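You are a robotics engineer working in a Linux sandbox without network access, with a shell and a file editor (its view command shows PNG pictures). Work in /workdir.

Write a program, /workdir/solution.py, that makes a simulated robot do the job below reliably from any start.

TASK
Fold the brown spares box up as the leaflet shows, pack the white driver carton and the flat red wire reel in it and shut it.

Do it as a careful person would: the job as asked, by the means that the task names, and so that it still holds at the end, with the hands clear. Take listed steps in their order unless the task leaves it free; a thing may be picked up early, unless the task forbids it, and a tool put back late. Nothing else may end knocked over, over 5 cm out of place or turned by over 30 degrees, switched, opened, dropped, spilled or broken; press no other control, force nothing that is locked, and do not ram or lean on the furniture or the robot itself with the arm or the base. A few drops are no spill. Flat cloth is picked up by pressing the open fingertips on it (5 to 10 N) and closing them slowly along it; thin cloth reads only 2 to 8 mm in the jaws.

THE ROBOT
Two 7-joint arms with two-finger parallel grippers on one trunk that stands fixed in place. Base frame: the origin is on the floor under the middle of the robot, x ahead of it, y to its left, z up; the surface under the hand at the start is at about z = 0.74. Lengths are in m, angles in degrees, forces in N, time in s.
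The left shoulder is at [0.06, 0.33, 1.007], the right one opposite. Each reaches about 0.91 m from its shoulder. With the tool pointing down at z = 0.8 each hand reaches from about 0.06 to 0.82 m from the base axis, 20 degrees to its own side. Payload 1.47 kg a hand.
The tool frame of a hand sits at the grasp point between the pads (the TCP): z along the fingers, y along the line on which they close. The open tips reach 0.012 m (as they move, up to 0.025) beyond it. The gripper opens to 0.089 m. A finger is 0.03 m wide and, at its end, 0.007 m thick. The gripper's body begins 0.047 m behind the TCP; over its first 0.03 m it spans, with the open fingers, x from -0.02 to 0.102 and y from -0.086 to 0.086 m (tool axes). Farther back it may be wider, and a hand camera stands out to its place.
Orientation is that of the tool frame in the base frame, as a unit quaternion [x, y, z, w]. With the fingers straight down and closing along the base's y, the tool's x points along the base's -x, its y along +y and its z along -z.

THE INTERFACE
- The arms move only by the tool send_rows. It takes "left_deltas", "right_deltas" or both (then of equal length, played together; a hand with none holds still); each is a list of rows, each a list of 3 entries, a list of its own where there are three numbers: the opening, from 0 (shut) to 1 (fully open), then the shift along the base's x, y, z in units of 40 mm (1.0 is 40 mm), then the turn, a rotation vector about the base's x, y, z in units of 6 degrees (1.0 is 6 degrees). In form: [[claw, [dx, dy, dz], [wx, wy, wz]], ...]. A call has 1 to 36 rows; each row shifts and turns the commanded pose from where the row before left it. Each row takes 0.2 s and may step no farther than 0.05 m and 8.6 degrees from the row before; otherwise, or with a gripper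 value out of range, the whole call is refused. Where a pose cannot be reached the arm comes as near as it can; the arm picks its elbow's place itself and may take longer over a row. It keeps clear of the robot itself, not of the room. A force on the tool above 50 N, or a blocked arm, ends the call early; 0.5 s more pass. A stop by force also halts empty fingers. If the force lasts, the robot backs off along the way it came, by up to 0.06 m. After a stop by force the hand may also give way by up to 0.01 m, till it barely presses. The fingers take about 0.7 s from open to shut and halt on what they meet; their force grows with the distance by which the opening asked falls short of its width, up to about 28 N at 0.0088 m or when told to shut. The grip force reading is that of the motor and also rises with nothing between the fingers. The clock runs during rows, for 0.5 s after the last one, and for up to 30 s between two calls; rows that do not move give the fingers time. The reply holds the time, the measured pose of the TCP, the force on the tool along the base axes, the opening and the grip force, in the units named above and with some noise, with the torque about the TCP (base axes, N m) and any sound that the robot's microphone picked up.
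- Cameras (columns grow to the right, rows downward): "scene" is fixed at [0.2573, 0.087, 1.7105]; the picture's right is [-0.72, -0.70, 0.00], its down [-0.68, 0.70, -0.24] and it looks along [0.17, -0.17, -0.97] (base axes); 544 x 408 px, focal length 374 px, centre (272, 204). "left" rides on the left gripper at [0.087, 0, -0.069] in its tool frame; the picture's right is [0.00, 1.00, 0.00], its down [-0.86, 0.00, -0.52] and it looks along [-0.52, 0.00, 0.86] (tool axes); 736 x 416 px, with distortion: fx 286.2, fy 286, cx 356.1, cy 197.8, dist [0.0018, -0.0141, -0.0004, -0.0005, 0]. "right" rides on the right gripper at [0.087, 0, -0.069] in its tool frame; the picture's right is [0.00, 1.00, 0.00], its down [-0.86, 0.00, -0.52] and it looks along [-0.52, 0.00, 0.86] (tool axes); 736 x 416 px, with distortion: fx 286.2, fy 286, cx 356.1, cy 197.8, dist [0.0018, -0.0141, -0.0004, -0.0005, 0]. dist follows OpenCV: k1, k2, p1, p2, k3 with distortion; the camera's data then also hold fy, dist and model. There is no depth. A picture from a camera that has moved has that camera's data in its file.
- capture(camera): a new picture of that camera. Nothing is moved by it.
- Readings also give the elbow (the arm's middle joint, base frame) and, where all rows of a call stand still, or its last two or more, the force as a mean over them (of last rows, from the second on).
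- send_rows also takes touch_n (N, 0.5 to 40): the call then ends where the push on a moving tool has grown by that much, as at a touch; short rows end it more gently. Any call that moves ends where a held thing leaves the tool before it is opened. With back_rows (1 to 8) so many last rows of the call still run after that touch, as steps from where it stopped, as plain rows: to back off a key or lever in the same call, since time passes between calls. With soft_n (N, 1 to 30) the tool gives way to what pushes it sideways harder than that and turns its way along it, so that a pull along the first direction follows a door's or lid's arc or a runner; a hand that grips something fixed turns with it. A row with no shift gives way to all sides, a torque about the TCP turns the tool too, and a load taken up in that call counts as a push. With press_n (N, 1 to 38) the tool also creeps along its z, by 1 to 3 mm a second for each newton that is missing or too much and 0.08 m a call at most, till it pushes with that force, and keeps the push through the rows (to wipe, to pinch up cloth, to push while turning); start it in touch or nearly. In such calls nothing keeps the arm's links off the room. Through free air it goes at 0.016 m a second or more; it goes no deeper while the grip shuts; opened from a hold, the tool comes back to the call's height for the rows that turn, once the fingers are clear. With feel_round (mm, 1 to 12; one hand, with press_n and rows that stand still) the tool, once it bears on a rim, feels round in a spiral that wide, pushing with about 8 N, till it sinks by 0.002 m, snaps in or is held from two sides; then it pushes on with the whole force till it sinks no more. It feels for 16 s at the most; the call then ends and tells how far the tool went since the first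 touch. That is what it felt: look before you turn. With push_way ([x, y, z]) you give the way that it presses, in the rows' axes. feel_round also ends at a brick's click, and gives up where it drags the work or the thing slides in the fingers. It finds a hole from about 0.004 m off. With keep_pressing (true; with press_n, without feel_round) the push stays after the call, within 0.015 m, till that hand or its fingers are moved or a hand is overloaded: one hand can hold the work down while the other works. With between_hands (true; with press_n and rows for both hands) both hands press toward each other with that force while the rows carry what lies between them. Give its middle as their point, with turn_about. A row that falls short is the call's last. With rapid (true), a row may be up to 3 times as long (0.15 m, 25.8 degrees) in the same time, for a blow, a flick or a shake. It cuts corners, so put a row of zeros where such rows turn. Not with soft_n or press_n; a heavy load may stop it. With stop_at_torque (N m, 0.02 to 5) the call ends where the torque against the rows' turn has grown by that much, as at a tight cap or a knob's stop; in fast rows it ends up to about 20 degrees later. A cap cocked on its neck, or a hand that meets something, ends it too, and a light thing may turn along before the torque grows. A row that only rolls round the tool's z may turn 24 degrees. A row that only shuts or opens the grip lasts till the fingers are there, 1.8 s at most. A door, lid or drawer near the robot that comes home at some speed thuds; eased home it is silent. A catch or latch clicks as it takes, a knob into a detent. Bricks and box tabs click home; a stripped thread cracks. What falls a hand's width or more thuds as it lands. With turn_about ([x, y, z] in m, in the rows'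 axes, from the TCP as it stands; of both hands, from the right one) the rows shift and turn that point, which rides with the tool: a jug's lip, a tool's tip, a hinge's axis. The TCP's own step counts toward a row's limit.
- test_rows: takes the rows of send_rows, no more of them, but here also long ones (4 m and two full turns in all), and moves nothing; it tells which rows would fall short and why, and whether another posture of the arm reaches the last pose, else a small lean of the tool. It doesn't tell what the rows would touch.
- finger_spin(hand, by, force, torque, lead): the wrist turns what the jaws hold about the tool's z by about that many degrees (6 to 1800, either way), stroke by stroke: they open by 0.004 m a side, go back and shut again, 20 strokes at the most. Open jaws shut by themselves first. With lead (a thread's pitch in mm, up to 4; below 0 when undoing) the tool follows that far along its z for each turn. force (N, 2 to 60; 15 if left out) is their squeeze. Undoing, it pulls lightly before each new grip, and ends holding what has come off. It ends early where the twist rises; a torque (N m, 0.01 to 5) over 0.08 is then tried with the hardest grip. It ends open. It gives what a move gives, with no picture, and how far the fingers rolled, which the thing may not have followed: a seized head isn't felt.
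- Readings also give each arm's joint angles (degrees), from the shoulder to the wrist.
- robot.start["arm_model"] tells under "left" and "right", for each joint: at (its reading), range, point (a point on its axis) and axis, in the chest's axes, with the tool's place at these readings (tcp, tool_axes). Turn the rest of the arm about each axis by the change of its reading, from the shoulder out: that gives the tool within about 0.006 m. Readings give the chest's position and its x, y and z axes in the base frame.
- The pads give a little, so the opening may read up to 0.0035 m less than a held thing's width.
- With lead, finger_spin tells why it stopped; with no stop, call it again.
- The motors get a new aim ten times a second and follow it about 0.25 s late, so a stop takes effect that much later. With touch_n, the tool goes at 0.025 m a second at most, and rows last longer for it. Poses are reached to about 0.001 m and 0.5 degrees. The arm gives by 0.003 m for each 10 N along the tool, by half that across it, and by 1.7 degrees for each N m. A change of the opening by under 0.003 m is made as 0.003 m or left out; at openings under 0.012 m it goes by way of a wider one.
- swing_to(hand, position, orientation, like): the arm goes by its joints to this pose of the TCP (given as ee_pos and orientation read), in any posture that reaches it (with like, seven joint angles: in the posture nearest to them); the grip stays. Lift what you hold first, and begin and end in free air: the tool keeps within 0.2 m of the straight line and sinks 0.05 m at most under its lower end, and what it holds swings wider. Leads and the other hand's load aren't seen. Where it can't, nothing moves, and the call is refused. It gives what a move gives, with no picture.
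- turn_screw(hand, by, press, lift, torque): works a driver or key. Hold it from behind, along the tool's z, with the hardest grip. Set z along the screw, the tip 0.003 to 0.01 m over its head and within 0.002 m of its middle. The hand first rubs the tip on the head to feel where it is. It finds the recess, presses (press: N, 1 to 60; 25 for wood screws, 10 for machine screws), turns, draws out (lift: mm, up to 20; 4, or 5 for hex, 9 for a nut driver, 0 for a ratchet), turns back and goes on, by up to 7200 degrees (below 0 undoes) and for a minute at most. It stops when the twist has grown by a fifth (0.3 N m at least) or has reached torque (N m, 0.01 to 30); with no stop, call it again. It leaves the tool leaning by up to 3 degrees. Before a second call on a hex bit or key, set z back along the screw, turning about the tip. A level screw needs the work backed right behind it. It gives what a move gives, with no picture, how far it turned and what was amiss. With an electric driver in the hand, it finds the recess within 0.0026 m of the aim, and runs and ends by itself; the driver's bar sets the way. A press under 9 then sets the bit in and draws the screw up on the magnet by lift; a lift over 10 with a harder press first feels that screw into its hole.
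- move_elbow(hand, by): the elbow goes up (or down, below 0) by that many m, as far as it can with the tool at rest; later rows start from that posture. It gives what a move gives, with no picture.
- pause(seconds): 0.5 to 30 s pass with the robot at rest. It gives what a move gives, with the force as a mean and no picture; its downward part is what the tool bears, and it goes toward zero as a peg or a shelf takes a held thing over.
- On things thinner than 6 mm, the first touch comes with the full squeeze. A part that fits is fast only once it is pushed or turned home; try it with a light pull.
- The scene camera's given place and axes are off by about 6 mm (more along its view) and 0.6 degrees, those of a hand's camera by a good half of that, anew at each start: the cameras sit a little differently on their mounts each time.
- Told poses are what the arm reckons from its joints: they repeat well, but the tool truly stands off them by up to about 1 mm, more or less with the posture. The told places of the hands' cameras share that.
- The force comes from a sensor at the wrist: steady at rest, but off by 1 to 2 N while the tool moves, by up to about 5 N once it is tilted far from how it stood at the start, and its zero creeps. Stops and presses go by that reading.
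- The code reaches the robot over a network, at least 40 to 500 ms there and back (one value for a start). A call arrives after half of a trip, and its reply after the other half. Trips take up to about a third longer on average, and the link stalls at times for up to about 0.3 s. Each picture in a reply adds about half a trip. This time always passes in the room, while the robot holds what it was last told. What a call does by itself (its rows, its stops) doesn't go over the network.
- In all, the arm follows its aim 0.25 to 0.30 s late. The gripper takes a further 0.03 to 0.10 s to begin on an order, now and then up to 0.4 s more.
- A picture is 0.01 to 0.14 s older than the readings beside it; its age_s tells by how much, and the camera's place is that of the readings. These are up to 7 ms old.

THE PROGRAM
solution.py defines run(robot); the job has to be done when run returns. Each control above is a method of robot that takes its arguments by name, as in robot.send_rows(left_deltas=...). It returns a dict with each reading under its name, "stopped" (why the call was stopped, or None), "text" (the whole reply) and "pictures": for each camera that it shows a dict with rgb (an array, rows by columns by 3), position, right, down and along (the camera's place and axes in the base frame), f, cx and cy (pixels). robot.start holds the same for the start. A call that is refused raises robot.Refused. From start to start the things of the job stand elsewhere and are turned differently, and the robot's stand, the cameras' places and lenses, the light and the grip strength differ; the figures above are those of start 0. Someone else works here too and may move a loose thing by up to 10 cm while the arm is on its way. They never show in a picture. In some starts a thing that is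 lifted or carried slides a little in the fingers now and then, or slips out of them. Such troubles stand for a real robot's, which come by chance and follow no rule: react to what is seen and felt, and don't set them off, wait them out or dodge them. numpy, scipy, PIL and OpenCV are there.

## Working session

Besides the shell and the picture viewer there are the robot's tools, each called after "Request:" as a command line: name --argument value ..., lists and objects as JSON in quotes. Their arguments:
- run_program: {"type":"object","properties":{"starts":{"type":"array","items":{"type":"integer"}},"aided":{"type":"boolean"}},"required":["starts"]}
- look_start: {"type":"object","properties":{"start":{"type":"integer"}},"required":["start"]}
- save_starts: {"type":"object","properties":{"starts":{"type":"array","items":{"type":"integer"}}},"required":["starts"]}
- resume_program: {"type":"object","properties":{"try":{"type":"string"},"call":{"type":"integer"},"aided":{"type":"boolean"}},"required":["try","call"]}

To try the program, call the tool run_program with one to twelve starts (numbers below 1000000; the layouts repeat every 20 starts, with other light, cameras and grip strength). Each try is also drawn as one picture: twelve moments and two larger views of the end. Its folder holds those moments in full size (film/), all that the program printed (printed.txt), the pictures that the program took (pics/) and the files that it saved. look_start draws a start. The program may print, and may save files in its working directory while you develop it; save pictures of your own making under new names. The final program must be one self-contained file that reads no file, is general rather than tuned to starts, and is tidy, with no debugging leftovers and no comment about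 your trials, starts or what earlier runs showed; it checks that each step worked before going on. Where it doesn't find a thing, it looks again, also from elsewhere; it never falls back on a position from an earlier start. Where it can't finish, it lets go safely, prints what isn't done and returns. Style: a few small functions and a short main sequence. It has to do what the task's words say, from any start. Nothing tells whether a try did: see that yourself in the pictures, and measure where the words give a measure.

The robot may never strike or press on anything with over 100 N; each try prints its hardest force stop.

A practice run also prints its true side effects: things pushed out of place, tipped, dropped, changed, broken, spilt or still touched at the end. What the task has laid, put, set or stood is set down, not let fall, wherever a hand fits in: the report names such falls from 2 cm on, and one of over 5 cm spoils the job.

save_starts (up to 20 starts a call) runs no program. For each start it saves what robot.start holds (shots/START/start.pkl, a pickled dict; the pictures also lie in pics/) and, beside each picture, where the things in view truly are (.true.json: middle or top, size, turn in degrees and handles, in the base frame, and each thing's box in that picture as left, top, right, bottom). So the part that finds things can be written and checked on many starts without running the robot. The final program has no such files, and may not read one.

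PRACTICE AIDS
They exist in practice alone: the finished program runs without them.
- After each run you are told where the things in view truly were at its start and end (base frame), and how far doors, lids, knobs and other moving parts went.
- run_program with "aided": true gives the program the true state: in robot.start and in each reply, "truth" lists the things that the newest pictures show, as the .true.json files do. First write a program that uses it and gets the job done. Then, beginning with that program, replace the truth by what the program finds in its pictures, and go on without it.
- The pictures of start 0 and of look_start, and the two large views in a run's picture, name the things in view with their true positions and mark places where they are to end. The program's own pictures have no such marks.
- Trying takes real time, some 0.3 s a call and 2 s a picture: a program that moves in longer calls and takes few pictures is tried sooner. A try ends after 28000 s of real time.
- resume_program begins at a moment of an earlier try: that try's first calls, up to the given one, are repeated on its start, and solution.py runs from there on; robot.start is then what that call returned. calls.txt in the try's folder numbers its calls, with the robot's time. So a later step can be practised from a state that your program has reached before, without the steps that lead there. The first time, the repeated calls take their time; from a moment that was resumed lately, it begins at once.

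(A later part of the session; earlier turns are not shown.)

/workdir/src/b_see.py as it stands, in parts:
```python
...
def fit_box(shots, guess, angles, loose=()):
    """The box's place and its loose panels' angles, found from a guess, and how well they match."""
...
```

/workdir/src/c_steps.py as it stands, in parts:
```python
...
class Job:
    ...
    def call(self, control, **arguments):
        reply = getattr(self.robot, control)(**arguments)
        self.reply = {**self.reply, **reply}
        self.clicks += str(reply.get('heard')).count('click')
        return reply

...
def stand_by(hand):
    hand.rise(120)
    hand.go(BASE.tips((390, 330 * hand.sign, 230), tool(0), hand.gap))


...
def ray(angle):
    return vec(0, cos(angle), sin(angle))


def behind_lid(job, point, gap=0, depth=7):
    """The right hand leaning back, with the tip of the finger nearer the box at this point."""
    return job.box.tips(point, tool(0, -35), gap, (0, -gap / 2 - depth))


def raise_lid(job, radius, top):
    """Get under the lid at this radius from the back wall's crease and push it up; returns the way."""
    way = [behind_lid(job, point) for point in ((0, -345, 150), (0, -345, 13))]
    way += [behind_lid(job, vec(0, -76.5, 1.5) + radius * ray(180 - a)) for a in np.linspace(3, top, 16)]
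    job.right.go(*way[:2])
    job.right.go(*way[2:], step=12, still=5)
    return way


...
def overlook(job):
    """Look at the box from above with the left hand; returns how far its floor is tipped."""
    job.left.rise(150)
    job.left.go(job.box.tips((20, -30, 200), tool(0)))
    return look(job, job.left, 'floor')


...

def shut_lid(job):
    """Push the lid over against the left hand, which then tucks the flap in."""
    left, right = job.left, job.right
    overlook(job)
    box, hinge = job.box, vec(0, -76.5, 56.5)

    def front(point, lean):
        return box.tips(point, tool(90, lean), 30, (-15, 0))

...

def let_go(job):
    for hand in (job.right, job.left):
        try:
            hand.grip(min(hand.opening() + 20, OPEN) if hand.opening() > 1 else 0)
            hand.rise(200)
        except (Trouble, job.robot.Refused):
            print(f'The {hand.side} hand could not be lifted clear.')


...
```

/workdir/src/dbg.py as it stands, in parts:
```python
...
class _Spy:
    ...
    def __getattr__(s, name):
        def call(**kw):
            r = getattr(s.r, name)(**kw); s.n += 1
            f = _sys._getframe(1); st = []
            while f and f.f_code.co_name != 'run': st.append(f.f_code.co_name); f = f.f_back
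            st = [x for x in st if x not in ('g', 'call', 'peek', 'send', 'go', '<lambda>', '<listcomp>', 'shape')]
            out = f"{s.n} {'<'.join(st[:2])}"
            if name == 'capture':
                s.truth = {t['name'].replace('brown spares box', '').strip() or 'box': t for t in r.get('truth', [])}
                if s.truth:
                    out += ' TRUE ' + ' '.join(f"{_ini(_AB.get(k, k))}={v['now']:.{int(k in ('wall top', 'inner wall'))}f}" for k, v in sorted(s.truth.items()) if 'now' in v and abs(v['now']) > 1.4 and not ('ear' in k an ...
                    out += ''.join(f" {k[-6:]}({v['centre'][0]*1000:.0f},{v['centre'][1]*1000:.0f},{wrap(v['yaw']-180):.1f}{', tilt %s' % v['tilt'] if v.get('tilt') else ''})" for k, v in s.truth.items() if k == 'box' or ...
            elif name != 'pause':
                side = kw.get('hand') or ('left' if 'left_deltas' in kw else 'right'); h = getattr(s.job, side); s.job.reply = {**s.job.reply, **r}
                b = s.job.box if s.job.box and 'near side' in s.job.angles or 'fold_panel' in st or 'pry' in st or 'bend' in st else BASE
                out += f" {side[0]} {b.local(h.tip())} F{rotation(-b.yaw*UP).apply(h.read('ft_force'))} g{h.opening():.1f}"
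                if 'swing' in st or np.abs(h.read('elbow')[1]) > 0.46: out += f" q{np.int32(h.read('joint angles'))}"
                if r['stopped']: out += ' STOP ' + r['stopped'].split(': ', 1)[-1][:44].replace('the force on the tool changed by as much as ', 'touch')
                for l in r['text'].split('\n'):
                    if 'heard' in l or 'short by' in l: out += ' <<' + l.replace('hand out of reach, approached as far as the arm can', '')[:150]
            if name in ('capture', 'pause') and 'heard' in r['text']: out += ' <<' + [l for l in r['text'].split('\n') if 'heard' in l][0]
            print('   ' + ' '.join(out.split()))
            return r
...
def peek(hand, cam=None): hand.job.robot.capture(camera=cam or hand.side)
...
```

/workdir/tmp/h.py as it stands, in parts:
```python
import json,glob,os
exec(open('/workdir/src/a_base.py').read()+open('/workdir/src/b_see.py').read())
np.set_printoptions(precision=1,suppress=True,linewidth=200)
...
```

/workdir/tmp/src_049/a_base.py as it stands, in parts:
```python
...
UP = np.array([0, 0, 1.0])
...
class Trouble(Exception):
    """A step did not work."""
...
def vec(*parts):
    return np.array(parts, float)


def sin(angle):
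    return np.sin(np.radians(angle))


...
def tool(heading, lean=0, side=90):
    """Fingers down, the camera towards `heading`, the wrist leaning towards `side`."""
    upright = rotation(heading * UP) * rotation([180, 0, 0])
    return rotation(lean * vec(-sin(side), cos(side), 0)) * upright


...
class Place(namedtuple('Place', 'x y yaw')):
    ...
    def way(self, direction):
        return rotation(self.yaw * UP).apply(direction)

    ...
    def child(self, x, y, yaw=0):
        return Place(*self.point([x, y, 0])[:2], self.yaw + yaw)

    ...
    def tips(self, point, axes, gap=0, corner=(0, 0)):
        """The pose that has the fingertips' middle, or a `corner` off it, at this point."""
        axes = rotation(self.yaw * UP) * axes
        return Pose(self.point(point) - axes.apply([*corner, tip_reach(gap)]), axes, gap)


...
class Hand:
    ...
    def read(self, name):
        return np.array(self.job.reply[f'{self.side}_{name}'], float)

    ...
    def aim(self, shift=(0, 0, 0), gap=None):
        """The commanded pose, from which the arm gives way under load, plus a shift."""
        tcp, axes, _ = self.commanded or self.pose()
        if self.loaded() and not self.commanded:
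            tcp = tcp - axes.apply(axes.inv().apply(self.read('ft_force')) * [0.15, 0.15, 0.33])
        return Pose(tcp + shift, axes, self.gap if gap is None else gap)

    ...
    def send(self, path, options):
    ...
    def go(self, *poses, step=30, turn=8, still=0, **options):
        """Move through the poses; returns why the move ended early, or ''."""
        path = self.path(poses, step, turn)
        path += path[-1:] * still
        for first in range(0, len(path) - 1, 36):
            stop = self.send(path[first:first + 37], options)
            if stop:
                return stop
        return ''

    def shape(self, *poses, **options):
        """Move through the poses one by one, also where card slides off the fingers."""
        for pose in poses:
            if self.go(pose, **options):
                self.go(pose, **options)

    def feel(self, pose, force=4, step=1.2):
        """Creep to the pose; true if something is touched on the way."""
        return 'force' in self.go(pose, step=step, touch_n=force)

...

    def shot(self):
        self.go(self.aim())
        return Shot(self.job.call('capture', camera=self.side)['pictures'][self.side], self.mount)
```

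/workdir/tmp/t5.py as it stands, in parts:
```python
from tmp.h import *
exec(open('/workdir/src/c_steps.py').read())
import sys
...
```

View /workdir/tmp/m.png

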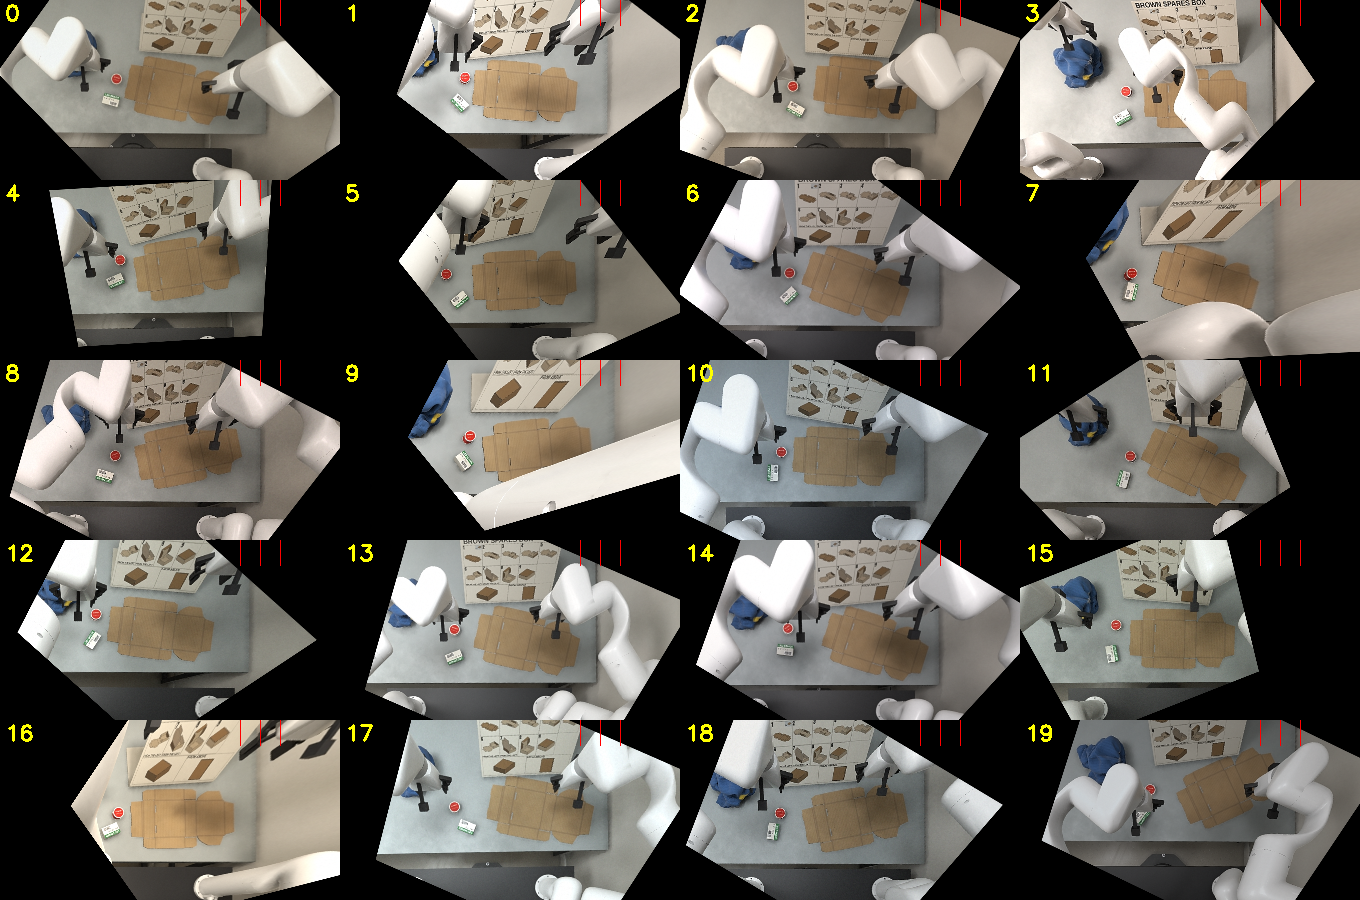

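```bash
cd /workdir && python3 - <<'E'
p='src/a_base.py'; s=open(p).read()
s=s.replace('''    def shot(self):
''','''    def tuck_elbow(self):
        """Bring the elbow up, away from the wall."""
        if abs(self.read('elbow')[1]) > 0.36:
            self.job.call('move_elbow', hand=self.side, by=0.1)

    def shot(self):
''')
open(p,'w').write(s)
p='src/c_steps.py'; s=open(p).read()
s=s.replace('''    job.right.go(*way[:2])
''','''    job.right.tuck_elbow()
    job.right.go(*way[:2])
''')
open(p,'w').write(s)
p='src/dbg.py'; s=open(p).read()
s=s.replace('''if 'swing' in st or np.abs(h.read('elbow')[1]) > 0.46: out += f" q{np.int32(h.read('joint angles'))}"''','''if 'swing' in st or name == 'move_elbow' or h.read('elbow')[1] < -0.41: out += f" q{np.int32(h.read('joint angles'))} E{h.read('elbow')[1]*1000:.0f}"''')
open(p,'w').write(s)
E
./bd 050 9
```

```text
050_start5 call 480
```

Request:
resume_program --try "050_start5" --call 480 --aided true

```text
start 5: the program ran to its end; ended at 954 s after 38 calls; force stops 0; side effects: none; picture: runs/053_start5/film.png
truly, at the start (base frame, m): brown spares box middle [0.4, -0.166, 0.741], turned -177.0 degrees; white driver carton middle [0.301, 0.095, 0.748], turned 130.0 degrees; brown spares box inside top [0.4, -0.168, 0.743], turned -177.0 degrees; flat red wire reel middle [0.426, 0.161, 0.748], turned -89.0 degrees; brown spares box back wall middle [0.406, -0.27, 0.741], turned to -0.0 degrees (shut 90.0, open 0.0); brown spares box inner wall middle [0.391, -0.001, 0.741], turned to -0.0 degrees (shut 90.0, open 0.0); blue workshop t-shirt middle [0.578, 0.358, 0.784], its own corners (two of the hem, then the upper outer ends) [[0.672, 0.366, 0.744], [0.568, 0.339, 0.742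], [0.658, 0.487, 0.752], [0.647, 0.298, 0.741]], the middle of its top edge [0.467, 0.39, 0.744], 12% lying open; brown spares box right back ear middle [0.287, -0.275, 0.741], turned to 0.0 degrees (shut 90.0, open 0.0); brown spares box left back ear middle [0.525, -0.262, 0.741], turned to 0.0 degrees (shut 90.0, open 0.0); brown spares box right side middle [0.281, -0.172, 0.741], turned to -0.0 degrees (shut 90.0, open 0.0); brown spares box left side middle [0.519, -0.159, 0.741], turned to -0.0 degrees (shut 90.0, open 0.0); brown spares box wall top middle [0.393, -0.031, 0.741], turned to -0.0 degrees (shut 90.0, open 0.0); brown spares box lid middle [0.412, -0.369, 0.741], turned to 0.0 degrees (shut 90.0, open 0.0); brown spares box front wall middle [0.395, -0.062, 0.741], turned to -0.0 degrees (shut 90.0, open 0.0); brown spares box right lid wing middle [0.304, -0.378, 0.741], turned to 0.0 degrees (shut 90.0, open 0.0); brown spares box left lid wing middle [0.52, -0.366, 0.741], turned to 0.0 degrees (shut 90.0, open 0.0)
truly, at the end (base frame, m): brown spares box middle [0.383, 0.104, 0.741], turned 180.0 degrees; white driver carton middle [0.348, 0.108, 0.751], turned 179.0 degrees; brown spares box inside top [0.383, 0.102, 0.743], turned 180.0 degrees; flat red wire reel middle [0.427, 0.108, 0.751], turned -89.0 degrees; brown spares box lid flap middle [0.382, 0.018, 0.936], turned to 62.5 degrees (shut 90.0, open 0.0); brown spares box lid middle [0.382, -0.006, 0.855], turned to 42.2 degrees (shut 90.0, open 0.0); brown spares box right lid wing middle [0.294, 0.016, 0.858], turned to 87.5 degrees (shut 90.0, open 0.0); brown spares box left lid wing middle [0.47, 0.015, 0.858], turned to 87.1 degrees (shut 90.0, open 0.0); brown spares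 box back wall middle [0.382, 0.009, 0.763], turned to 49.9 degrees (shut 90.0, open 0.0); brown spares box right back ear middle [0.32, 0.029, 0.769], turned to 86.4 degrees (shut 90.0, open 0.0); brown spares box left back ear middle [0.445, 0.028, 0.769], turned to 86.5 degrees (shut 90.0, open 0.0); brown spares box wall top middle [0.384, 0.177, 0.797], turned to 88.1 degrees (shut 90.0, open 0.0); brown spares box right side middle [0.291, 0.105, 0.769], turned to 89.1 degrees (shut 90.0, open 0.0); brown spares box left side middle [0.475, 0.103, 0.769], turned to 89.1 degrees (shut 90.0, open 0.0); brown spares box front wall middle [0.384, 0.181, 0.769], turned to 89.5 degrees (shut 90.0, open 0.0); brown spares box inner wall middle [0.384, 0.174, 0.77], turned to 91.1 degrees (shut 90.0, open 0.0)
truly, parts that move: brown spares box back wall turns from 90 (shut) to 0 (open) degrees: -0 at the start, -0 to 90.5 on the way, 49.9 at the end; brown spares box inner wall turns from 90 (shut) to 0 (open) degrees: -0 at the start, -0 to 91.7 on the way, 91.1 at the end; brown spares box right back ear turns from 90 (shut) to 0 (open) degrees: 0 at the start, 0 to 90.1 on the way, 86.4 at the end; brown spares box left back ear turns from 90 (shut) to 0 (open) degrees: 0 at the start, 0 to 90.1 on the way, 86.5 at the end; brown spares box right side turns from 90 (shut) to 0 (open) degrees: -0 at the start, -0 to 89.2 on the way, 89.1 at the end; brown spares box left side turns from 90 (shut) to 0 (open) degrees: -0 at the start, -0 to 89.2 on the way, 89.1 at the end; brown spares box wall top turns from 90 (shut) to 0 (open) degrees: -0 at the start, -0 to 88.9 on the way, 88.1 at the end; brown spares box lid turns from 90 (shut) to 0 (open) degrees: 0 at the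 start, -0.4 to 74.4 on the way, 42.2 at the end
```

```bash
cd /workdir && ./lp l . 60
```

```text
== runs/053_start5
#STEP 9 shut_lid 480
483 overlook l [ 18.9 -29.6 200.7] F[0.3 0. 0.3] g0.0
486 shot TRUE bw=30 fw=90 iw=91.1 fw=87 fs=89 fl=62 ns=89 wt=88.1 box(381,87,0.0) carton(346,90,0.0) e reel(425,90,91.0)
* fit_box (380.4,89.7,-0.4) 1299 bw=28
* fit_angle floor 0.0
* fit_box (380.4,89.7,-0.4) 1302 bw=28
487 shut_lid l [ 0.6 112.8 27.4] F[-0. 0.5 -0.2] g30.4
488 shut_lid l [-0.3 90.2 27.3] F[ 0.3 0.7 -0.3] g30.4
489 tuck_elbow r [ 13. -420.1 229.9] F[-0.2 -0. 0.1] g0.0 q[ 11 -28 -10 139 -5 69 4] E-359
490 raise_lid r [ 0.3 -350.9 9.1] F[-0.1 -0.3 0.1] g0.0
491 raise_lid r [ -0.6 -99.9 181.4] F[ 0.1 -0.6 0.3] g0.0
492 raise_lid r [ -1. -81.9 182.6] F[ 0. -0.4 0.1] g0.0
493 shut_lid r [ 0.6 -70.7 170.9] F[-0.2 -1. 0.4] g59.7
494 shut_lid r [ -0.4 -72.4 144.4] F[ 0.1 -0.9 0.5] g59.7
495 shut_lid r [ 0.4 -81.3 117.8] F[ 0.3 -1.2 1.6] g60.0
496 shut_lid r [ 0.7 -87.3 93.5] F[ 0.6 -1.9 2.3] g60.0
497 shut_lid r [ 0.5 -72.5 86.7] F[-0.5 -2. 1.7] g60.0
498 shut_lid r [ 0.8 -64.2 80.5] F[ 0.6 -1.8 1.5] g60.0
499 shut_lid r [ 0.3 -56.8 72.1] F[ 0.3 -1.8 1.9] g60.0
500 shut_lid r [ 0.6 -52.6 65.3] F[ 0.5 -3. 2.9] g60.0
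501 shut_lid l [ -0.3 130.6 89.3] F[ 0.5 -0.1 -0.3] g30.4
502 shut_lid l [ 0.6 77.9 62.9] F[ 0.7 1.9 -0.6] g30.4
503 shut_lid r [ 0.8 -51.4 57.1] F[-0.3 -1. 5.9] g60.8
504 shut_lid l [ 0.1 164.8 137. ] F[0.5 0.6 0.3] g30.4
505 shut_lid r [ 1. -51.1 56. ] F[ 0. -1.6 4.4] g60.8 STOP touch
506 shut_lid r [ 1.2 -50.2 55.6] F[-0.4 -1.6 4.3] g60.4 STOP touch
511 shut_lid r [ 0.3 -130.8 189.8] F[ 0.2 0.1 -0.4] g0.0
514 shot TRUE bw=50 fw=90 iw=91.1 fw=87 fs=89 l=42 fl=62 nw=88 ns=89 wt=88.1 box(383,104,0.0) carton(348,108,-1.0) e reel(427,108,91.0)
* fit_box (385.1,102.8,-1.9) 58 bw=89
Stopped: the box is not where it was. Not done: shut the lid.
515 grip r [ 0.2 -130.7 189.8] F[-0.2 0.1 -0.1] g0.0
517 grip l [ 8.6 240. 230.8] F[0.5 0.3 0.3] g50.3
```

```bash
cd /workdir && ./ex 053 9 489 <<'E'
left, right = L, R
L.gap = 30
box, hinge = job.box, vec(0, -76.5, 56.5)
def front(point, lean):
    return box.tips(point, tool(90, lean), 30, (-15, 0))
def on_lid(a, out=55):
    return behind_lid(job, hinge + out * ray(a) + ray(a + 90) * (1.5 + max(0, 6 * sin(a - 35))), 60, 0)
raise_lid(job, 185, 90); peek(R)
for p in (*(on_lid(a, out) for a, out in ((75, 135), (72, 110), (72, 80))), *map(on_lid, (70, 55, 45, 35, 25))):
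    right.shape(p, step=5, touch_n=15); peek(R)
peek(R, 'scene'); peek(L)
crease = hinge + 143.5 * ray(26)
left.go(front((0, 115, 45), 30), front((0, 115, 92), 10), step=20); peek(L); peek(R, 'scene')
for a in range(-21, -70, -8):
    left.go(front(crease + 46 * ray(a) - 10 * UP, 10), step=6); peek(L)
left.go(front((0, 63, 66), 10), step=6, still=2); peek(L)
peek(R, 'scene')
E
```

```text
053_start5 call 489
```

Request:
resume_program --try "053_start5" --call 489 --aided true

```text
start 5: the program ran to its end; ended at 936 s after 42 calls; force stops 0; side effects: spares box lid is still touched; spares box flap is still touched; picture: runs/054_start5/film.png
truly, at the start (base frame, m): brown spares box middle [0.4, -0.166, 0.741], turned -177.0 degrees; white driver carton middle [0.301, 0.095, 0.748], turned 130.0 degrees; brown spares box inside top [0.4, -0.168, 0.743], turned -177.0 degrees; flat red wire reel middle [0.426, 0.161, 0.748], turned -89.0 degrees; brown spares box back wall middle [0.406, -0.27, 0.741], turned to -0.0 degrees (shut 90.0, open 0.0); brown spares box inner wall middle [0.391, -0.001, 0.741], turned to -0.0 degrees (shut 90.0, open 0.0); blue workshop t-shirt middle [0.578, 0.358, 0.784], its own corners (two of the hem, then the upper outer ends) [[0.672, 0.366, 0.744], [0.568, 0.339, 0.742], [0.658, 0.487, 0.752], [0.647, 0.298, 0.741]], the middle of its top edge [0.467, 0.39, 0.744], 12% lying open; brown spares box right back ear middle [0.287, -0.275, 0.741], turned to 0.0 degrees (shut 90.0, open 0.0); brown spares box left back ear middle [0.525, -0.262, 0.741], turned to 0.0 degrees (shut 90.0, open 0.0); brown spares box right side middle [0.281, -0.172, 0.741], turned to -0.0 degrees (shut 90.0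, open 0.0); brown spares box left side middle [0.519, -0.159, 0.741], turned to -0.0 degrees (shut 90.0, open 0.0); brown spares box wall top middle [0.393, -0.031, 0.741], turned to -0.0 degrees (shut 90.0, open 0.0); brown spares box lid middle [0.412, -0.369, 0.741], turned to 0.0 degrees (shut 90.0, open 0.0); brown spares box front wall middle [0.395, -0.062, 0.741], turned to -0.0 degrees (shut 90.0, open 0.0); brown spares box right lid wing middle [0.304, -0.378, 0.741], turned to 0.0 degrees (shut 90.0, open 0.0); brown spares box left lid wing middle [0.52, -0.366, 0.741], turned to 0.0 degrees (shut 90.0, open 0.0)
truly, at the end (base frame, m): brown spares box middle [0.381, 0.092, 0.741], turned 180.0 degrees; white driver carton middle [0.346, 0.097, 0.751], turned 179.0 degrees; flat red wire reel middle [0.425, 0.097, 0.751], turned -89.0 degrees; brown spares box lid flap middle [0.381, 0.148, 0.84], turned to 104.3 degrees (shut 90.0, open 0.0); brown spares box wall top middle [0.381, 0.166, 0.797], turned to 88.0 degrees (shut 90.0, open 0.0); brown spares box lid middle [0.381, 0.08, 0.83], turned to 62.1 degrees (shut 90.0, open 0.0); brown spares box back wall middle [0.381, 0.016, 0.769], turned to 90.3 degrees (shut 90.0, open 0.0); brown spares box front wall middle [0.381, 0.169, 0.769], turned to 89.5 degrees (shut 90.0, open 0.0); brown spares box left back ear middle [0.443, 0.019, 0.769], turned to 89.8 degrees (shut 90.0, open 0.0); brown spares box right lid wing middle [0.293, 0.093, 0.813], turned to 87.4 degrees (shut 90.0, open 0.0); brown spares box left lid wing middle [0.469, 0.092, 0.813], turned to 87.4 degrees (shut 90.0, open 0.0); brown spares box right side middle [0.289, 0.093, 0.769], turned to 89.1 degrees (shut 90.0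, open 0.0); brown spares box left side middle [0.473, 0.092, 0.769], turned to 89.1 degrees (shut 90.0, open 0.0); blue workshop t-shirt middle [0.578, 0.358, 0.784], its own corners (two of the hem, then the upper outer ends) [[0.672, 0.366, 0.744], [0.568, 0.339, 0.742], [0.658, 0.487, 0.752], [0.647, 0.298, 0.741]], the middle of its top edge [0.467, 0.39, 0.744], 12% lying open; box leaflet middle [0.689, -0.05, 0.873], turned -78.0 degrees
truly, parts that move: brown spares box back wall turns from 90 (shut) to 0 (open) degrees: -0 at the start, -0 to 90.5 on the way, 90.3 at the end; brown spares box inner wall turns from 90 (shut) to 0 (open) degrees: -0 at the start, -0 to 91.2 on the way, 91.2 at the end; brown spares box right back ear turns from 90 (shut) to 0 (open) degrees: 0 at the start, 0 to 90.1 on the way, 90.1 at the end; brown spares box left back ear turns from 90 (shut) to 0 (open) degrees: 0 at the start, 0 to 90.1 on the way, 89.8 at the end; brown spares box right side turns from 90 (shut) to 0 (open) degrees: -0 at the start, -0 to 89.1 on the way, 89.1 at the end; brown spares box left side turns from 90 (shut) to 0 (open) degrees: -0 at the start, -0 to 89.1 on the way, 89.1 at the end; brown spares box wall top turns from 90 (shut) to 0 (open) degrees: -0 at the start, -0 to 88.1 on the way, 88 at the end; brown spares box lid turns from 90 (shut) to 0 (open) degrees: 0 at the start, -0.2 to 63.2 on the way, 62.1 at the end
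```

```bash
cd /workdir && ./lp l . 60 | sed 's/fw=90 //; s/iw=9[0-9.]* //; s/ns=89 //; s/fs=89 //; s/wt=[0-9.]* //'
```

```text
== runs/054_start5
#STEP 0 exp 489
490 raise_lid r [ -0.9 -350.3 10.3] F[0.2 0.3 0.1] g0.0
491 raise_lid r [ -0.3 -91. 181. ] F[-0.2 -0.8 0.5] g0.0
492 raise_lid r [ -0.1 -81.6 181.9] F[-0.2 -0.5 0.2] g0.0 | bw=85 fw=87 l=7 fl=62 nw=87 box(382,88,0.0, tilt 2)
494 exp r [ -0.2 -71.7 171.1] F[-0.3 -0.5 0.4] g59.7 | bw=90 fw=87 l=9 fl=62 nw=87 box(382,86,0.0, tilt 6)
496 exp r [ -0. -72. 145.5] F[-0.1 -0.9 1.4] g60.0 | bw=90 fw=87 l=18 fl=62 nw=87 box(382,89,0.0)
498 exp r [ 0. -81.2 116. ] F[-0.8 -1. 1.3] g60.0 | bw=90 fw=87 l=18 fl=62 nw=87 box(382,89,0.0)
500 exp r [ 0.1 -86.2 93.4] F[ 0.1 -1.1 2.1] g60.0 | bw=90 fw=87 l=20 fl=62 nw=87 box(382,89,0.0)
502 exp r [ 0.5 -71.9 86.9] F[ 0.4 -2. 1.6] g60.0 | bw=90 fw=87 l=34 fl=62 nw=87 box(382,89,0.0)
504 exp r [ 0. -63.4 80.6] F[ 0.7 -2. 1.8] g60.0 | bw=90 fw=87 l=44 fl=62 nw=87 box(381,89,0.0)
506 exp r [ 0.2 -56.3 72.6] F[ 0.1 -2.2 1.6] g60.0 | bw=90 fw=87 l=54 fl=62 nw=87 box(381,89,-1.0)
508 exp r [ 0.3 -52.4 64.8] F[-0.2 -3.8 3.4] g60.4 | bw=90 fw=87 l=63 fl=62 nw=87 box(382,90,0.0) | bw=90 fw=90 iw=91.2 fw=87 l=63 fl=62 nw=87 ns=89 wt=88.0 box(382,90,0.0)
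512 exp l [ 0.1 130.4 89.8] F[ 0.5 0.2 -0.1] g30.4 | bw=90 fw=87 l=63 fl=62 nw=87 box(381,92,0.0) | bw=90 fw=90 fw=87 fs=89 l=63 fl=62 nw=87 ns=89 wt=88.0 box(381,92,0.0)
515 exp l [ -0.2 110.6 90.3] F[0.3 0.3 0. ] g30.4 | bw=90 fw=87 l=63 fl=62 nw=87 box(381,92,0.0)
517 exp l [ -0. 107. 84.4] F[0.9 0.6 0.2] g30.4 | bw=90 fw=87 l=63 fl=62 nw=87 box(381,92,0.0)
519 exp l [ 0.3 104.8 79.3] F[0.7 1.1 0.4] g30.4 | bw=90 fw=87 l=63 fl=66 nw=87 box(381,92,0.0)
521 exp l [ 0.4 99.4 73.8] F[0.8 1.5 0.3] g30.4 | bw=90 fw=87 l=63 fl=76 nw=87 box(381,92,0.0)
523 exp l [-0.7 94.9 70.5] F[0.6 1.3 0.3] g30.4 | bw=90 fw=87 l=63 fl=82 nw=87 box(381,92,0.0)
525 exp l [ 0.2 89.3 66.1] F[-0.4 1.8 0.4] g30.4 | bw=90 fw=87 l=63 fl=90 nw=87 box(381,92,0.0)
527 exp l [ 0.4 83.8 64.3] F[ 1.5 1.9 -0.4] g30.4 | bw=90 fw=87 l=63 fl=97 nw=87 box(381,92,0.0)
529 exp l [-0.1 78.1 64. ] F[ 1.9 2.1 -0.7] g30.4 | bw=90 fw=87 l=62 fl=104 nw=87 box(381,92,0.0) | bw=90 fw=90 fw=87 fs=89 l=62 fl=104 nw=87 ns=89 wt=88.0 box(381,92,0.0)
The box is folded, packed and shut.
```

```bash
cd /workdir && ./ex 053 9 531 <<'E'
left, right = L, R
L.gap = 30; R.gap = 60
box, hinge = job.box, vec(0, -76.5, 56.5)
def front(point, lean):
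    return box.tips(point, tool(90, lean), 30, (-15, 0))
def on_lid(a, out=55):
    return behind_lid(job, hinge + out * ray(a) + ray(a + 90) * (1.5 + max(0, 6 * sin(a - 35))), 60, 0)
pressed = on_lid(25)
for dz in (3, 6, 8, 10.5, 13):
    right.shape(pressed._replace(tcp=pressed.tcp - dz * UP), step=2, touch_n=15); peek(R); peek(L)
peek(R, 'scene')
left.go(front((0, 100, 80), 10), front((0, 150, 140), 10), step=10); peek(L); peek(R, 'scene')
for dz in (16, 20, 23, 26):
    right.shape(pressed._replace(tcp=pressed.tcp - dz * UP), step=2, touch_n=15); peek(R); peek(L)
peek(R, 'scene')
E
```

```text
053_start5 call 531
```

Request:
resume_program --try "054_start5" --call 531 --aided true

```text
start 5: the program ran to its end; ended at 954 s after 32 calls; force stops 0; side effects: spares box back is still touched; spares box lid is still touched; picture: runs/055_start5/film.png
truly, at the start (base frame, m): brown spares box middle [0.4, -0.166, 0.741], turned -177.0 degrees; white driver carton middle [0.301, 0.095, 0.748], turned 130.0 degrees; brown spares box inside top [0.4, -0.168, 0.743], turned -177.0 degrees; flat red wire reel middle [0.426, 0.161, 0.748], turned -89.0 degrees; brown spares box back wall middle [0.406, -0.27, 0.741], turned to -0.0 degrees (shut 90.0, open 0.0); brown spares box inner wall middle [0.391, -0.001, 0.741], turned to -0.0 degrees (shut 90.0, open 0.0); blue workshop t-shirt middle [0.578, 0.358, 0.784], its own corners (two of the hem, then the upper outer ends) [[0.672, 0.366, 0.744], [0.568, 0.339, 0.742], [0.658, 0.487, 0.752], [0.647, 0.298, 0.741]], the middle of its top edge [0.467, 0.39, 0.744], 12% lying open; brown spares box right back ear middle [0.287, -0.275, 0.741], turned to 0.0 degrees (shut 90.0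, open 0.0); brown spares box left back ear middle [0.525, -0.262, 0.741], turned to 0.0 degrees (shut 90.0, open 0.0); brown spares box right side middle [0.281, -0.172, 0.741], turned to -0.0 degrees (shut 90.0, open 0.0); brown spares box left side middle [0.519, -0.159, 0.741], turned to -0.0 degrees (shut 90.0, open 0.0); brown spares box wall top middle [0.393, -0.031, 0.741], turned to -0.0 degrees (shut 90.0, open 0.0); brown spares box lid middle [0.412, -0.369, 0.741], turned to 0.0 degrees (shut 90.0, open 0.0); brown spares box front wall middle [0.395, -0.062, 0.741], turned to -0.0 degrees (shut 90.0, open 0.0); brown spares box right lid wing middle [0.304, -0.378, 0.741], turned to 0.0 degrees (shut 90.0, open 0.0); brown spares box left lid wing middle [0.52, -0.366, 0.741], turned to 0.0 degrees (shut 90.0, open 0.0)
truly, at the end (base frame, m): brown spares box back wall middle [0.381, 0.013, 0.769], turned to 87.7 degrees (shut 90.0, open 0.0); brown spares box lid middle [0.381, 0.084, 0.797], turned to 92.0 degrees (shut 90.0, open 0.0); brown spares box left back ear middle [0.444, 0.017, 0.769], turned to 89.5 degrees (shut 90.0, open 0.0); brown spares box right lid wing middle [0.294, 0.088, 0.776], turned to 88.0 degrees (shut 90.0, open 0.0); brown spares box left lid wing middle [0.469, 0.087, 0.776], turned to 88.0 degrees (shut 90.0, open 0.0); brown spares box right side middle [0.29, 0.092, 0.769], turned to 89.2 degrees (shut 90.0, open 0.0); brown spares box left side middle [0.473, 0.091, 0.769], turned to 89.2 degrees (shut 90.0, open 0.0); brown spares box lid flap middle [0.382, 0.156, 0.774], turned to 87.7 degrees (shut 90.0, open 0.0); brown spares box inner wall middle [0.382, 0.161, 0.77], turned to 91.2 degrees (shut 90.0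, open 0.0); brown spares box wall top middle [0.382, 0.165, 0.797], turned to 88.0 degrees (shut 90.0, open 0.0); brown spares box front wall middle [0.382, 0.168, 0.769], turned to 89.5 degrees (shut 90.0, open 0.0); brown spares box left front ear middle [0.444, 0.164, 0.769], turned to 89.6 degrees (shut 90.0, open 0.0); blue workshop t-shirt middle [0.578, 0.358, 0.784], its own corners (two of the hem, then the upper outer ends) [[0.672, 0.366, 0.744], [0.568, 0.339, 0.742], [0.658, 0.487, 0.752], [0.647, 0.298, 0.741]], the middle of its top edge [0.467, 0.39, 0.744], 12% lying open; box leaflet middle [0.689, -0.05, 0.873], turned -78.0 degrees
truly, parts that move: brown spares box back wall turns from 90 (shut) to 0 (open) degrees: -0 at the start, -0 to 90.5 on the way, 87.7 at the end; brown spares box inner wall turns from 90 (shut) to 0 (open) degrees: -0 at the start, -0 to 91.2 on the way, 91.2 at the end; brown spares box right back ear turns from 90 (shut) to 0 (open) degrees: 0 at the start, 0 to 90.1 on the way, 89.7 at the end; brown spares box left back ear turns from 90 (shut) to 0 (open) degrees: 0 at the start, 0 to 90.1 on the way, 89.5 at the end; brown spares box right side turns from 90 (shut) to 0 (open) degrees: -0 at the start, -0 to 89.2 on the way, 89.2 at the end; brown spares box left side turns from 90 (shut) to 0 (open) degrees: -0 at the start, -0 to 89.2 on the way, 89.2 at the end; brown spares box wall top turns from 90 (shut) to 0 (open) degrees: -0 at the start, -0 to 88.1 on the way, 88 at the end; brown spares box lid turns from 90 (shut) to 0 (open) degrees: 0 at the start, -0.2 to 92 on the way, 92 at the end
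```

```bash
cd /workdir && ./lp l . 60 | sed 's/fw=90 //g; s/iw=9[0-9.]* //g; s/ns=89 //g; s/fs=89 //g; s/wt=[0-9.]* //g; s/[nf]w=8[78] //g'; ./mont l -11 -10 -2 -1
```

```text
== runs/055_start5
#STEP 0 exp 531
532 exp r [ -0.1 -51.3 64.3] F[-2.4 -1.5 6.7] g60.8 | bw=90 l=63 fl=105 box(381,92,0.0) | bw=90 l=63 fl=105 box(381,92,0.0)
535 exp r [ 0.3 -51.9 62.9] F[-1.8 -1.2 8.6] g61.2 | bw=90 l=64 fl=105 box(382,92,0.0) | bw=90 l=64 fl=105 box(382,92,0.0)
538 exp r [ 0.4 -51.6 60.8] F[-0.8 -1.5 8.2] g61.2 | bw=89 l=67 fl=107 box(382,92,0.0) | bw=89 l=67 fl=107 box(382,92,0.0)
541 exp r [ 0.5 -52.2 57.2] F[ 0.1 -1.1 5.5] g60.8 | bw=87 l=73 fl=105 box(382,92,0.0) | bw=87 l=73 fl=105 box(382,9
544 exp r [ 0.3 -52. 55. ] F[-0.2 -1.5 6.8] g60.8 | bw=87 l=76 fl=104 box(382,92,0.0) | bw=87 l=76 fl=104 box(382,92
548 exp l [ -0.3 165.3 137.1] F[0.4 0.5 0. ] g30.4 | bw=86 l=79 fl=94 box(382,92,0.0) | bw=86 l=79 fl=94 box(382,92,0.0)
551 exp r [ 0.4 -51.7 50.9] F[0.2 0.7 4.7] g60.8 | bw=87 l=81 fl=94 box(382,92,0.0) | bw=87 l=81 fl=94 box(382,92,0.0)
554 exp r [ 0.2 -51.7 46.6] F[-0.3 0.6 4.2] g60.4 | bw=87 l=85 fl=92 box(382,92,0.0) | bw=87 l=85 fl=92 box(382,92,0
557 exp r [ -0.1 -52.1 42.6] F[-0.1 0.8 3.3] g60.4 | bw=88 l=89 fl=90 box(381,91,0.0) | bw=88 l=89 fl=90 box(381,91,
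560 exp r [ 0.3 -51.8 40. ] F[-1.7 -0.2 4.5] g60.8 | bw=88 l=92 fl=88 box(382,91,0.0) | bw=88 l=92 fl=88 box
The box is folded, packed and shut.
```

```bash
cd /workdir && python3 - <<'E'
p='src/c_steps.py'; s=open(p).read()
a=s.index('def shut_lid(job):'); b=s.index('def let_go(job):')
s=s[:a]+'''def tuck_lid(job):
    """Push the lid over against the left hand, which then tucks the flap in."""
    left, right, hinge = job.left, job.right, vec(0, -76.5, 56.5)

    def front(point, lean):
        return job.box.tips(point, tool(90, lean), 30, (-15, 0))

    def on_lid(a, out=55, down=0):
        point = hinge + out * ray(a) + ray(a + 90) * (1.5 + max(0, 6 * sin(a - 35)))
        return behind_lid(job, point - down * UP, 60, 0)
    left.go(front((0, 100, 120), 30), front((0, 100, 35), 30))
    left.go(front((0, 78.5, 35), 30), step=5)
    raise_lid(job, 178, 90)
    right.shape(on_lid(75, 130), on_lid(72, 110), on_lid(72, 80), *map(on_lid, (70, 55, 45, 35, 25)),
                step=5, touch_n=15)
    crease = hinge + 143.5 * ray(26)
    left.go(front((0, 115, 45), 30), front((0, 115, 92), 10), step=20)
    left.go(*(front(crease + 46 * ray(a) - 10 * UP, 10) for a in range(-21, -70, -8)),
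            front((0, 63, 66), 10), step=6, still=2)
    right.go(on_lid(25, down=16), step=1.5, touch_n=18, still=2)
    left.go(front((0, 100, 80), 10), front((0, 150, 140), 10), step=10)
    right.go(on_lid(25, down=27), step=1.5, touch_n=15, still=2)
    right.shape(right.aim(job.box.way([0, -15, 25])), step=5)


def shut_lid(job):
    overlook(job)
    for _ in range(4):
        tuck_lid(job)
        stand_by(job.right)
        job.left.go(job.box.tips((-20, 0, 220), tool(0, 20, 180)))
        shot = job.left.shot()
        fits = [fit_box([shot], job.box.child(0, y), {**job.angles, **guess}, guess)
                for guess in ({'back wall': 88, 'lid': 90}, {'back wall': 50, 'lid': 42}) for y in (0, 15)]
        job.box, job.angles, _ = max(fits, key=lambda fit: fit[2])
        if job.angles['back wall'] + job.angles['lid'] > 174:
            return
    raise Trouble('the lid does not stay shut')


'''+s[b:]
open(p,'w').write(s)
E
./bd 050 9
```

```text
050_start5 call 480
```

Request:
resume_program --try "050_start5" --call 480 --aided true

```text
start 5: the program ran to its end; ended at 954 s after 36 calls; force stops 0; side effects: none; picture: runs/056_start5/film.png
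truly, at the start (base frame, m): brown spares box middle [0.4, -0.166, 0.741], turned -177.0 degrees; white driver carton middle [0.301, 0.095, 0.748], turned 130.0 degrees; brown spares box inside top [0.4, -0.168, 0.743], turned -177.0 degrees; flat red wire reel middle [0.426, 0.161, 0.748], turned -89.0 degrees; brown spares box back wall middle [0.406, -0.27, 0.741], turned to -0.0 degrees (shut 90.0, open 0.0); brown spares box inner wall middle [0.391, -0.001, 0.741], turned to -0.0 degrees (shut 90.0, open 0.0); blue workshop t-shirt middle [0.578, 0.358, 0.784], its own corners (two of the hem, then the upper outer ends) [[0.672, 0.366, 0.744], [0.568, 0.339, 0.742], [0.658, 0.487, 0.752], [0.647, 0.298, 0.741]], the middle of its top edge [0.467, 0.39, 0.744], 12% lying open; brown spares box right back ear middle [0.287, -0.275, 0.741], turned to 0.0 degrees (shut 90.0, open 0.0); brown spares box left back ear middle [0.525, -0.262, 0.741], turned to 0.0 degrees (shut 90.0, open 0.0); brown spares box right side middle [0.281, -0.172, 0.741], turned to -0.0 degrees (shut 90.0, open 0.0); brown spares box left side middle [0.519, -0.159, 0.741], turned to -0.0 degrees (shut 90.0, open 0.0); brown spares box wall top middle [0.393, -0.031, 0.741], turned to -0.0 degrees (shut 90.0, open 0.0); brown spares box lid middle [0.412, -0.369, 0.741], turned to 0.0 degrees (shut 90.0, open 0.0); brown spares box front wall middle [0.395, -0.062, 0.741], turned to -0.0 degrees (shut 90.0, open 0.0); brown spares box right lid wing middle [0.304, -0.378, 0.741], turned to 0.0 degrees (shut 90.0, open 0.0); brown spares box left lid wing middle [0.52, -0.366, 0.741], turned to 0.0 degrees (shut 90.0, open 0.0)
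truly, at the end (base frame, m): brown spares box middle [0.382, 0.091, 0.741], turned 180.0 degrees; brown spares box lid middle [0.382, 0.084, 0.798], turned to 91.1 degrees (shut 90.0, open 0.0); brown spares box wall top middle [0.382, 0.164, 0.797], turned to 88.1 degrees (shut 90.0, open 0.0); brown spares box right lid wing middle [0.294, 0.088, 0.777], turned to 88.0 degrees (shut 90.0, open 0.0); brown spares box lid flap middle [0.382, 0.156, 0.777], turned to 88.5 degrees (shut 90.0, open 0.0); brown spares box right side middle [0.29, 0.091, 0.769], turned to 89.1 degrees (shut 90.0, open 0.0); brown spares box inner wall middle [0.382, 0.161, 0.77], turned to 91.1 degrees (shut 90.0, open 0.0); brown spares box back wall middle [0.382, 0.013, 0.769], turned to 87.6 degrees (shut 90.0, open 0.0); brown spares box front wall middle [0.382, 0.168, 0.769], turned to 89.5 degrees (shut 90.0, open 0.0); brown spares box left lid wing middle [0.47, 0.087, 0.777], turned to 88.0 degrees (shut 90.0, open 0.0); brown spares box left back ear middle [0.444, 0.017, 0.769], turned to 89.5 degrees (shut 90.0, open 0.0); brown spares box left side middle [0.474, 0.091, 0.769], turned to 89.1 degrees (shut 90.0, open 0.0); box leaflet middle [0.689, -0.05, 0.873], turned -78.0 degrees; blue workshop t-shirt middle [0.578, 0.358, 0.784], its own corners (two of the hem, then the upper outer ends) [[0.672, 0.366, 0.744], [0.568, 0.339, 0.742], [0.658, 0.487, 0.752], [0.647, 0.298, 0.741]], the middle of its top edge [0.467, 0.39, 0.744], 12% lying open
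truly, parts that move: brown spares box back wall turns from 90 (shut) to 0 (open) degrees: -0 at the start, -0 to 90.5 on the way, 87.6 at the end; brown spares box inner wall turns from 90 (shut) to 0 (open) degrees: -0 at the start, -0 to 91.1 on the way, 91.1 at the end; brown spares box right back ear turns from 90 (shut) to 0 (open) degrees: 0 at the start, 0 to 90.1 on the way, 89.4 at the end; brown spares box left back ear turns from 90 (shut) to 0 (open) degrees: 0 at the start, 0 to 90.1 on the way, 89.5 at the end; brown spares box right side turns from 90 (shut) to 0 (open) degrees: -0 at the start, -0 to 89.1 on the way, 89.1 at the end; brown spares box left side turns from 90 (shut) to 0 (open) degrees: -0 at the start, -0 to 89.1 on the way, 89.1 at the end; brown spares box wall top turns from 90 (shut) to 0 (open) degrees: -0 at the start, -0 to 88.1 on the way, 88.1 at the end; brown spares box lid turns from 90 (shut) to 0 (open) degrees: 0 at the start, -0.2 to 91.1 on the way, 91.1 at the end
```

```bash
cd /workdir && ./lp l . 60 | sed 's/fw=90 //g; s/iw=9[0-9.]* //g; s/ns=89 //g; s/fs=89 //g; s/wt=[0-9.]* //g; s/[nf]w=8[78] //g'; ./mont l -2 -1
```

```text
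== runs/056_start5
#STEP 9 shut_lid 480
483 overlook l [ 19.6 -30.4 200.2] F[0.4 0.2 0.3] g0.0
486 shot TRUE bw=30 fl=62 box(381,87,0.0) carton(346,90,0.0) e reel(425,90,91.0)
* fit_box (380.4,89.6,-0.4) 1302 bw=28
* fit_angle floor 0.0
* fit_box (380.4,89.6,-0.4) 1303 bw=28
487 tuck_lid l [ -0. 114.2 28.5] F[ 0.1 0.5 -0.2] g30.4
488 tuck_lid l [-0.4 90.5 27.1] F[ 0.5 0.7 -0.2] g30.4
489 tuck_elbow r [ 12.7 -419.6 229.7] F[-0.1 0.2 0. ] g0.0 q[ 12 -28 -10 139 -5 69 4] E-359
490 raise_lid r [ 0. -351.1 9.4] F[-0.3 -0. 0.1] g0.0
491 raise_lid r [ 0.1 -100.2 175.5] F[ 0. -0.3 0.1] g0.0
492 raise_lid r [ -0.2 -81.9 176.2] F[ 0. -0.5 0. ] g0.0
493 tuck_lid r [ 0.1 -72.8 166.2] F[-0.2 -0.6 0.6] g60.0
494 tuck_lid r [ 0. -72.8 146. ] F[-0.1 -0.7 1.1] g60.0
495 tuck_lid r [ 0.8 -80.8 116.5] F[ 0. -0.9 1.4] g60.0
496 tuck_lid r [ -0.8 -86.8 92.6] F[ 0. -1.3 2.1] g60.0
497 tuck_lid r [ -0.6 -72.7 86.2] F[-0.6 -2. 1.6] g60.0
498 tuck_lid r [ -0.4 -64. 79.4] F[ 0.3 -1.9 1.4] g60.0
499 tuck_lid r [ -1.1 -56.7 72.2] F[ 0.5 -1.8 1.7] g60.0
500 tuck_lid r [ -0.7 -52.6 64.5] F[-0.8 -3.6 3.2] g60.4
501 tuck_lid l [ -0.2 129.9 89.9] F[ 0.6 0.2 -0.3] g30.4
502 tuck_lid l [ 0. 78.4 63.6] F[ 0.2 2.1 -0.4] g30.4
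503 tuck_lid r [ 0.2 -51.1 51.9] F[-1.5 -2.6 8.8] g61.2
504 tuck_lid l [ 0. 107.7 74.9] F[0.5 0. 0.2] g30.4 STOP left
505 tuck_lid r [ 0.5 -50.6 40.6] F[0.1 0. 4.4] g60.8
506 tuck_lid r [ 0.2 -67. 63.2] F[-0.3 -0. -0.1] g60.0
510 shut_lid l [-19.8 0.2 220.3] F[-0.1 0.5 0.5] g0.0
512 shot TRUE bw=88 l=91 fl=88 box(382,91,0.0) carton(347,95,-1.0) e reel(426,96,91.0)
* fit_box (380.3,93.2,-0.4) 662 bw=86 l=96
* fit_box (380.3,93.2,-0.4) 673 bw=86 l=96
* fit_box (380.3,93.6,-0.4) 530 bw=48 l=41
* fit_box (380.3,93.6,-0.4) 528 bw=44 l=38
The box is folded, packed and shut.
513 grip r [ 13. -424.1 235.5] F[-0.2 0.3 -0.1] g80.0
515 grip l [-19.5 -3.3 220. ] F[-0.2 0.3 0.6] g0.0
```

```bash
cd /workdir && python3 - <<'E'
p='src/a_base.py'; s=open(p).read()
a=s.index("        for first in range(0, len(path) - 1, 36):"); b=s.index("    def feel(self")
s=s[:a]+'''        while len(path) > 1:
            stop = self.send(path[:37], options)
            if 'held thing left' in stop:
                here = self.pose().tcp
                reached = np.argmin([np.linalg.norm(pose.tcp - here) for pose in path[1:37]])
                path = self.path(path[1 + reached:], step, turn)
            elif stop:
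                return stop
            else:
                path = path[36:]
        return ''

    def shape(self, *poses, **options):
        """Move through the poses, settling at each."""
        for pose in poses:
            self.go(pose, **options)

'''+s[b:]
open(p,'w').write(s)
p='src/c_steps.py'; s=open(p).read()
s=s.replace("job.angles['lid'] > 174","job.angles['lid'] > 176")
open(p,'w').write(s)
E
./bd
```

```text
(no output)
```

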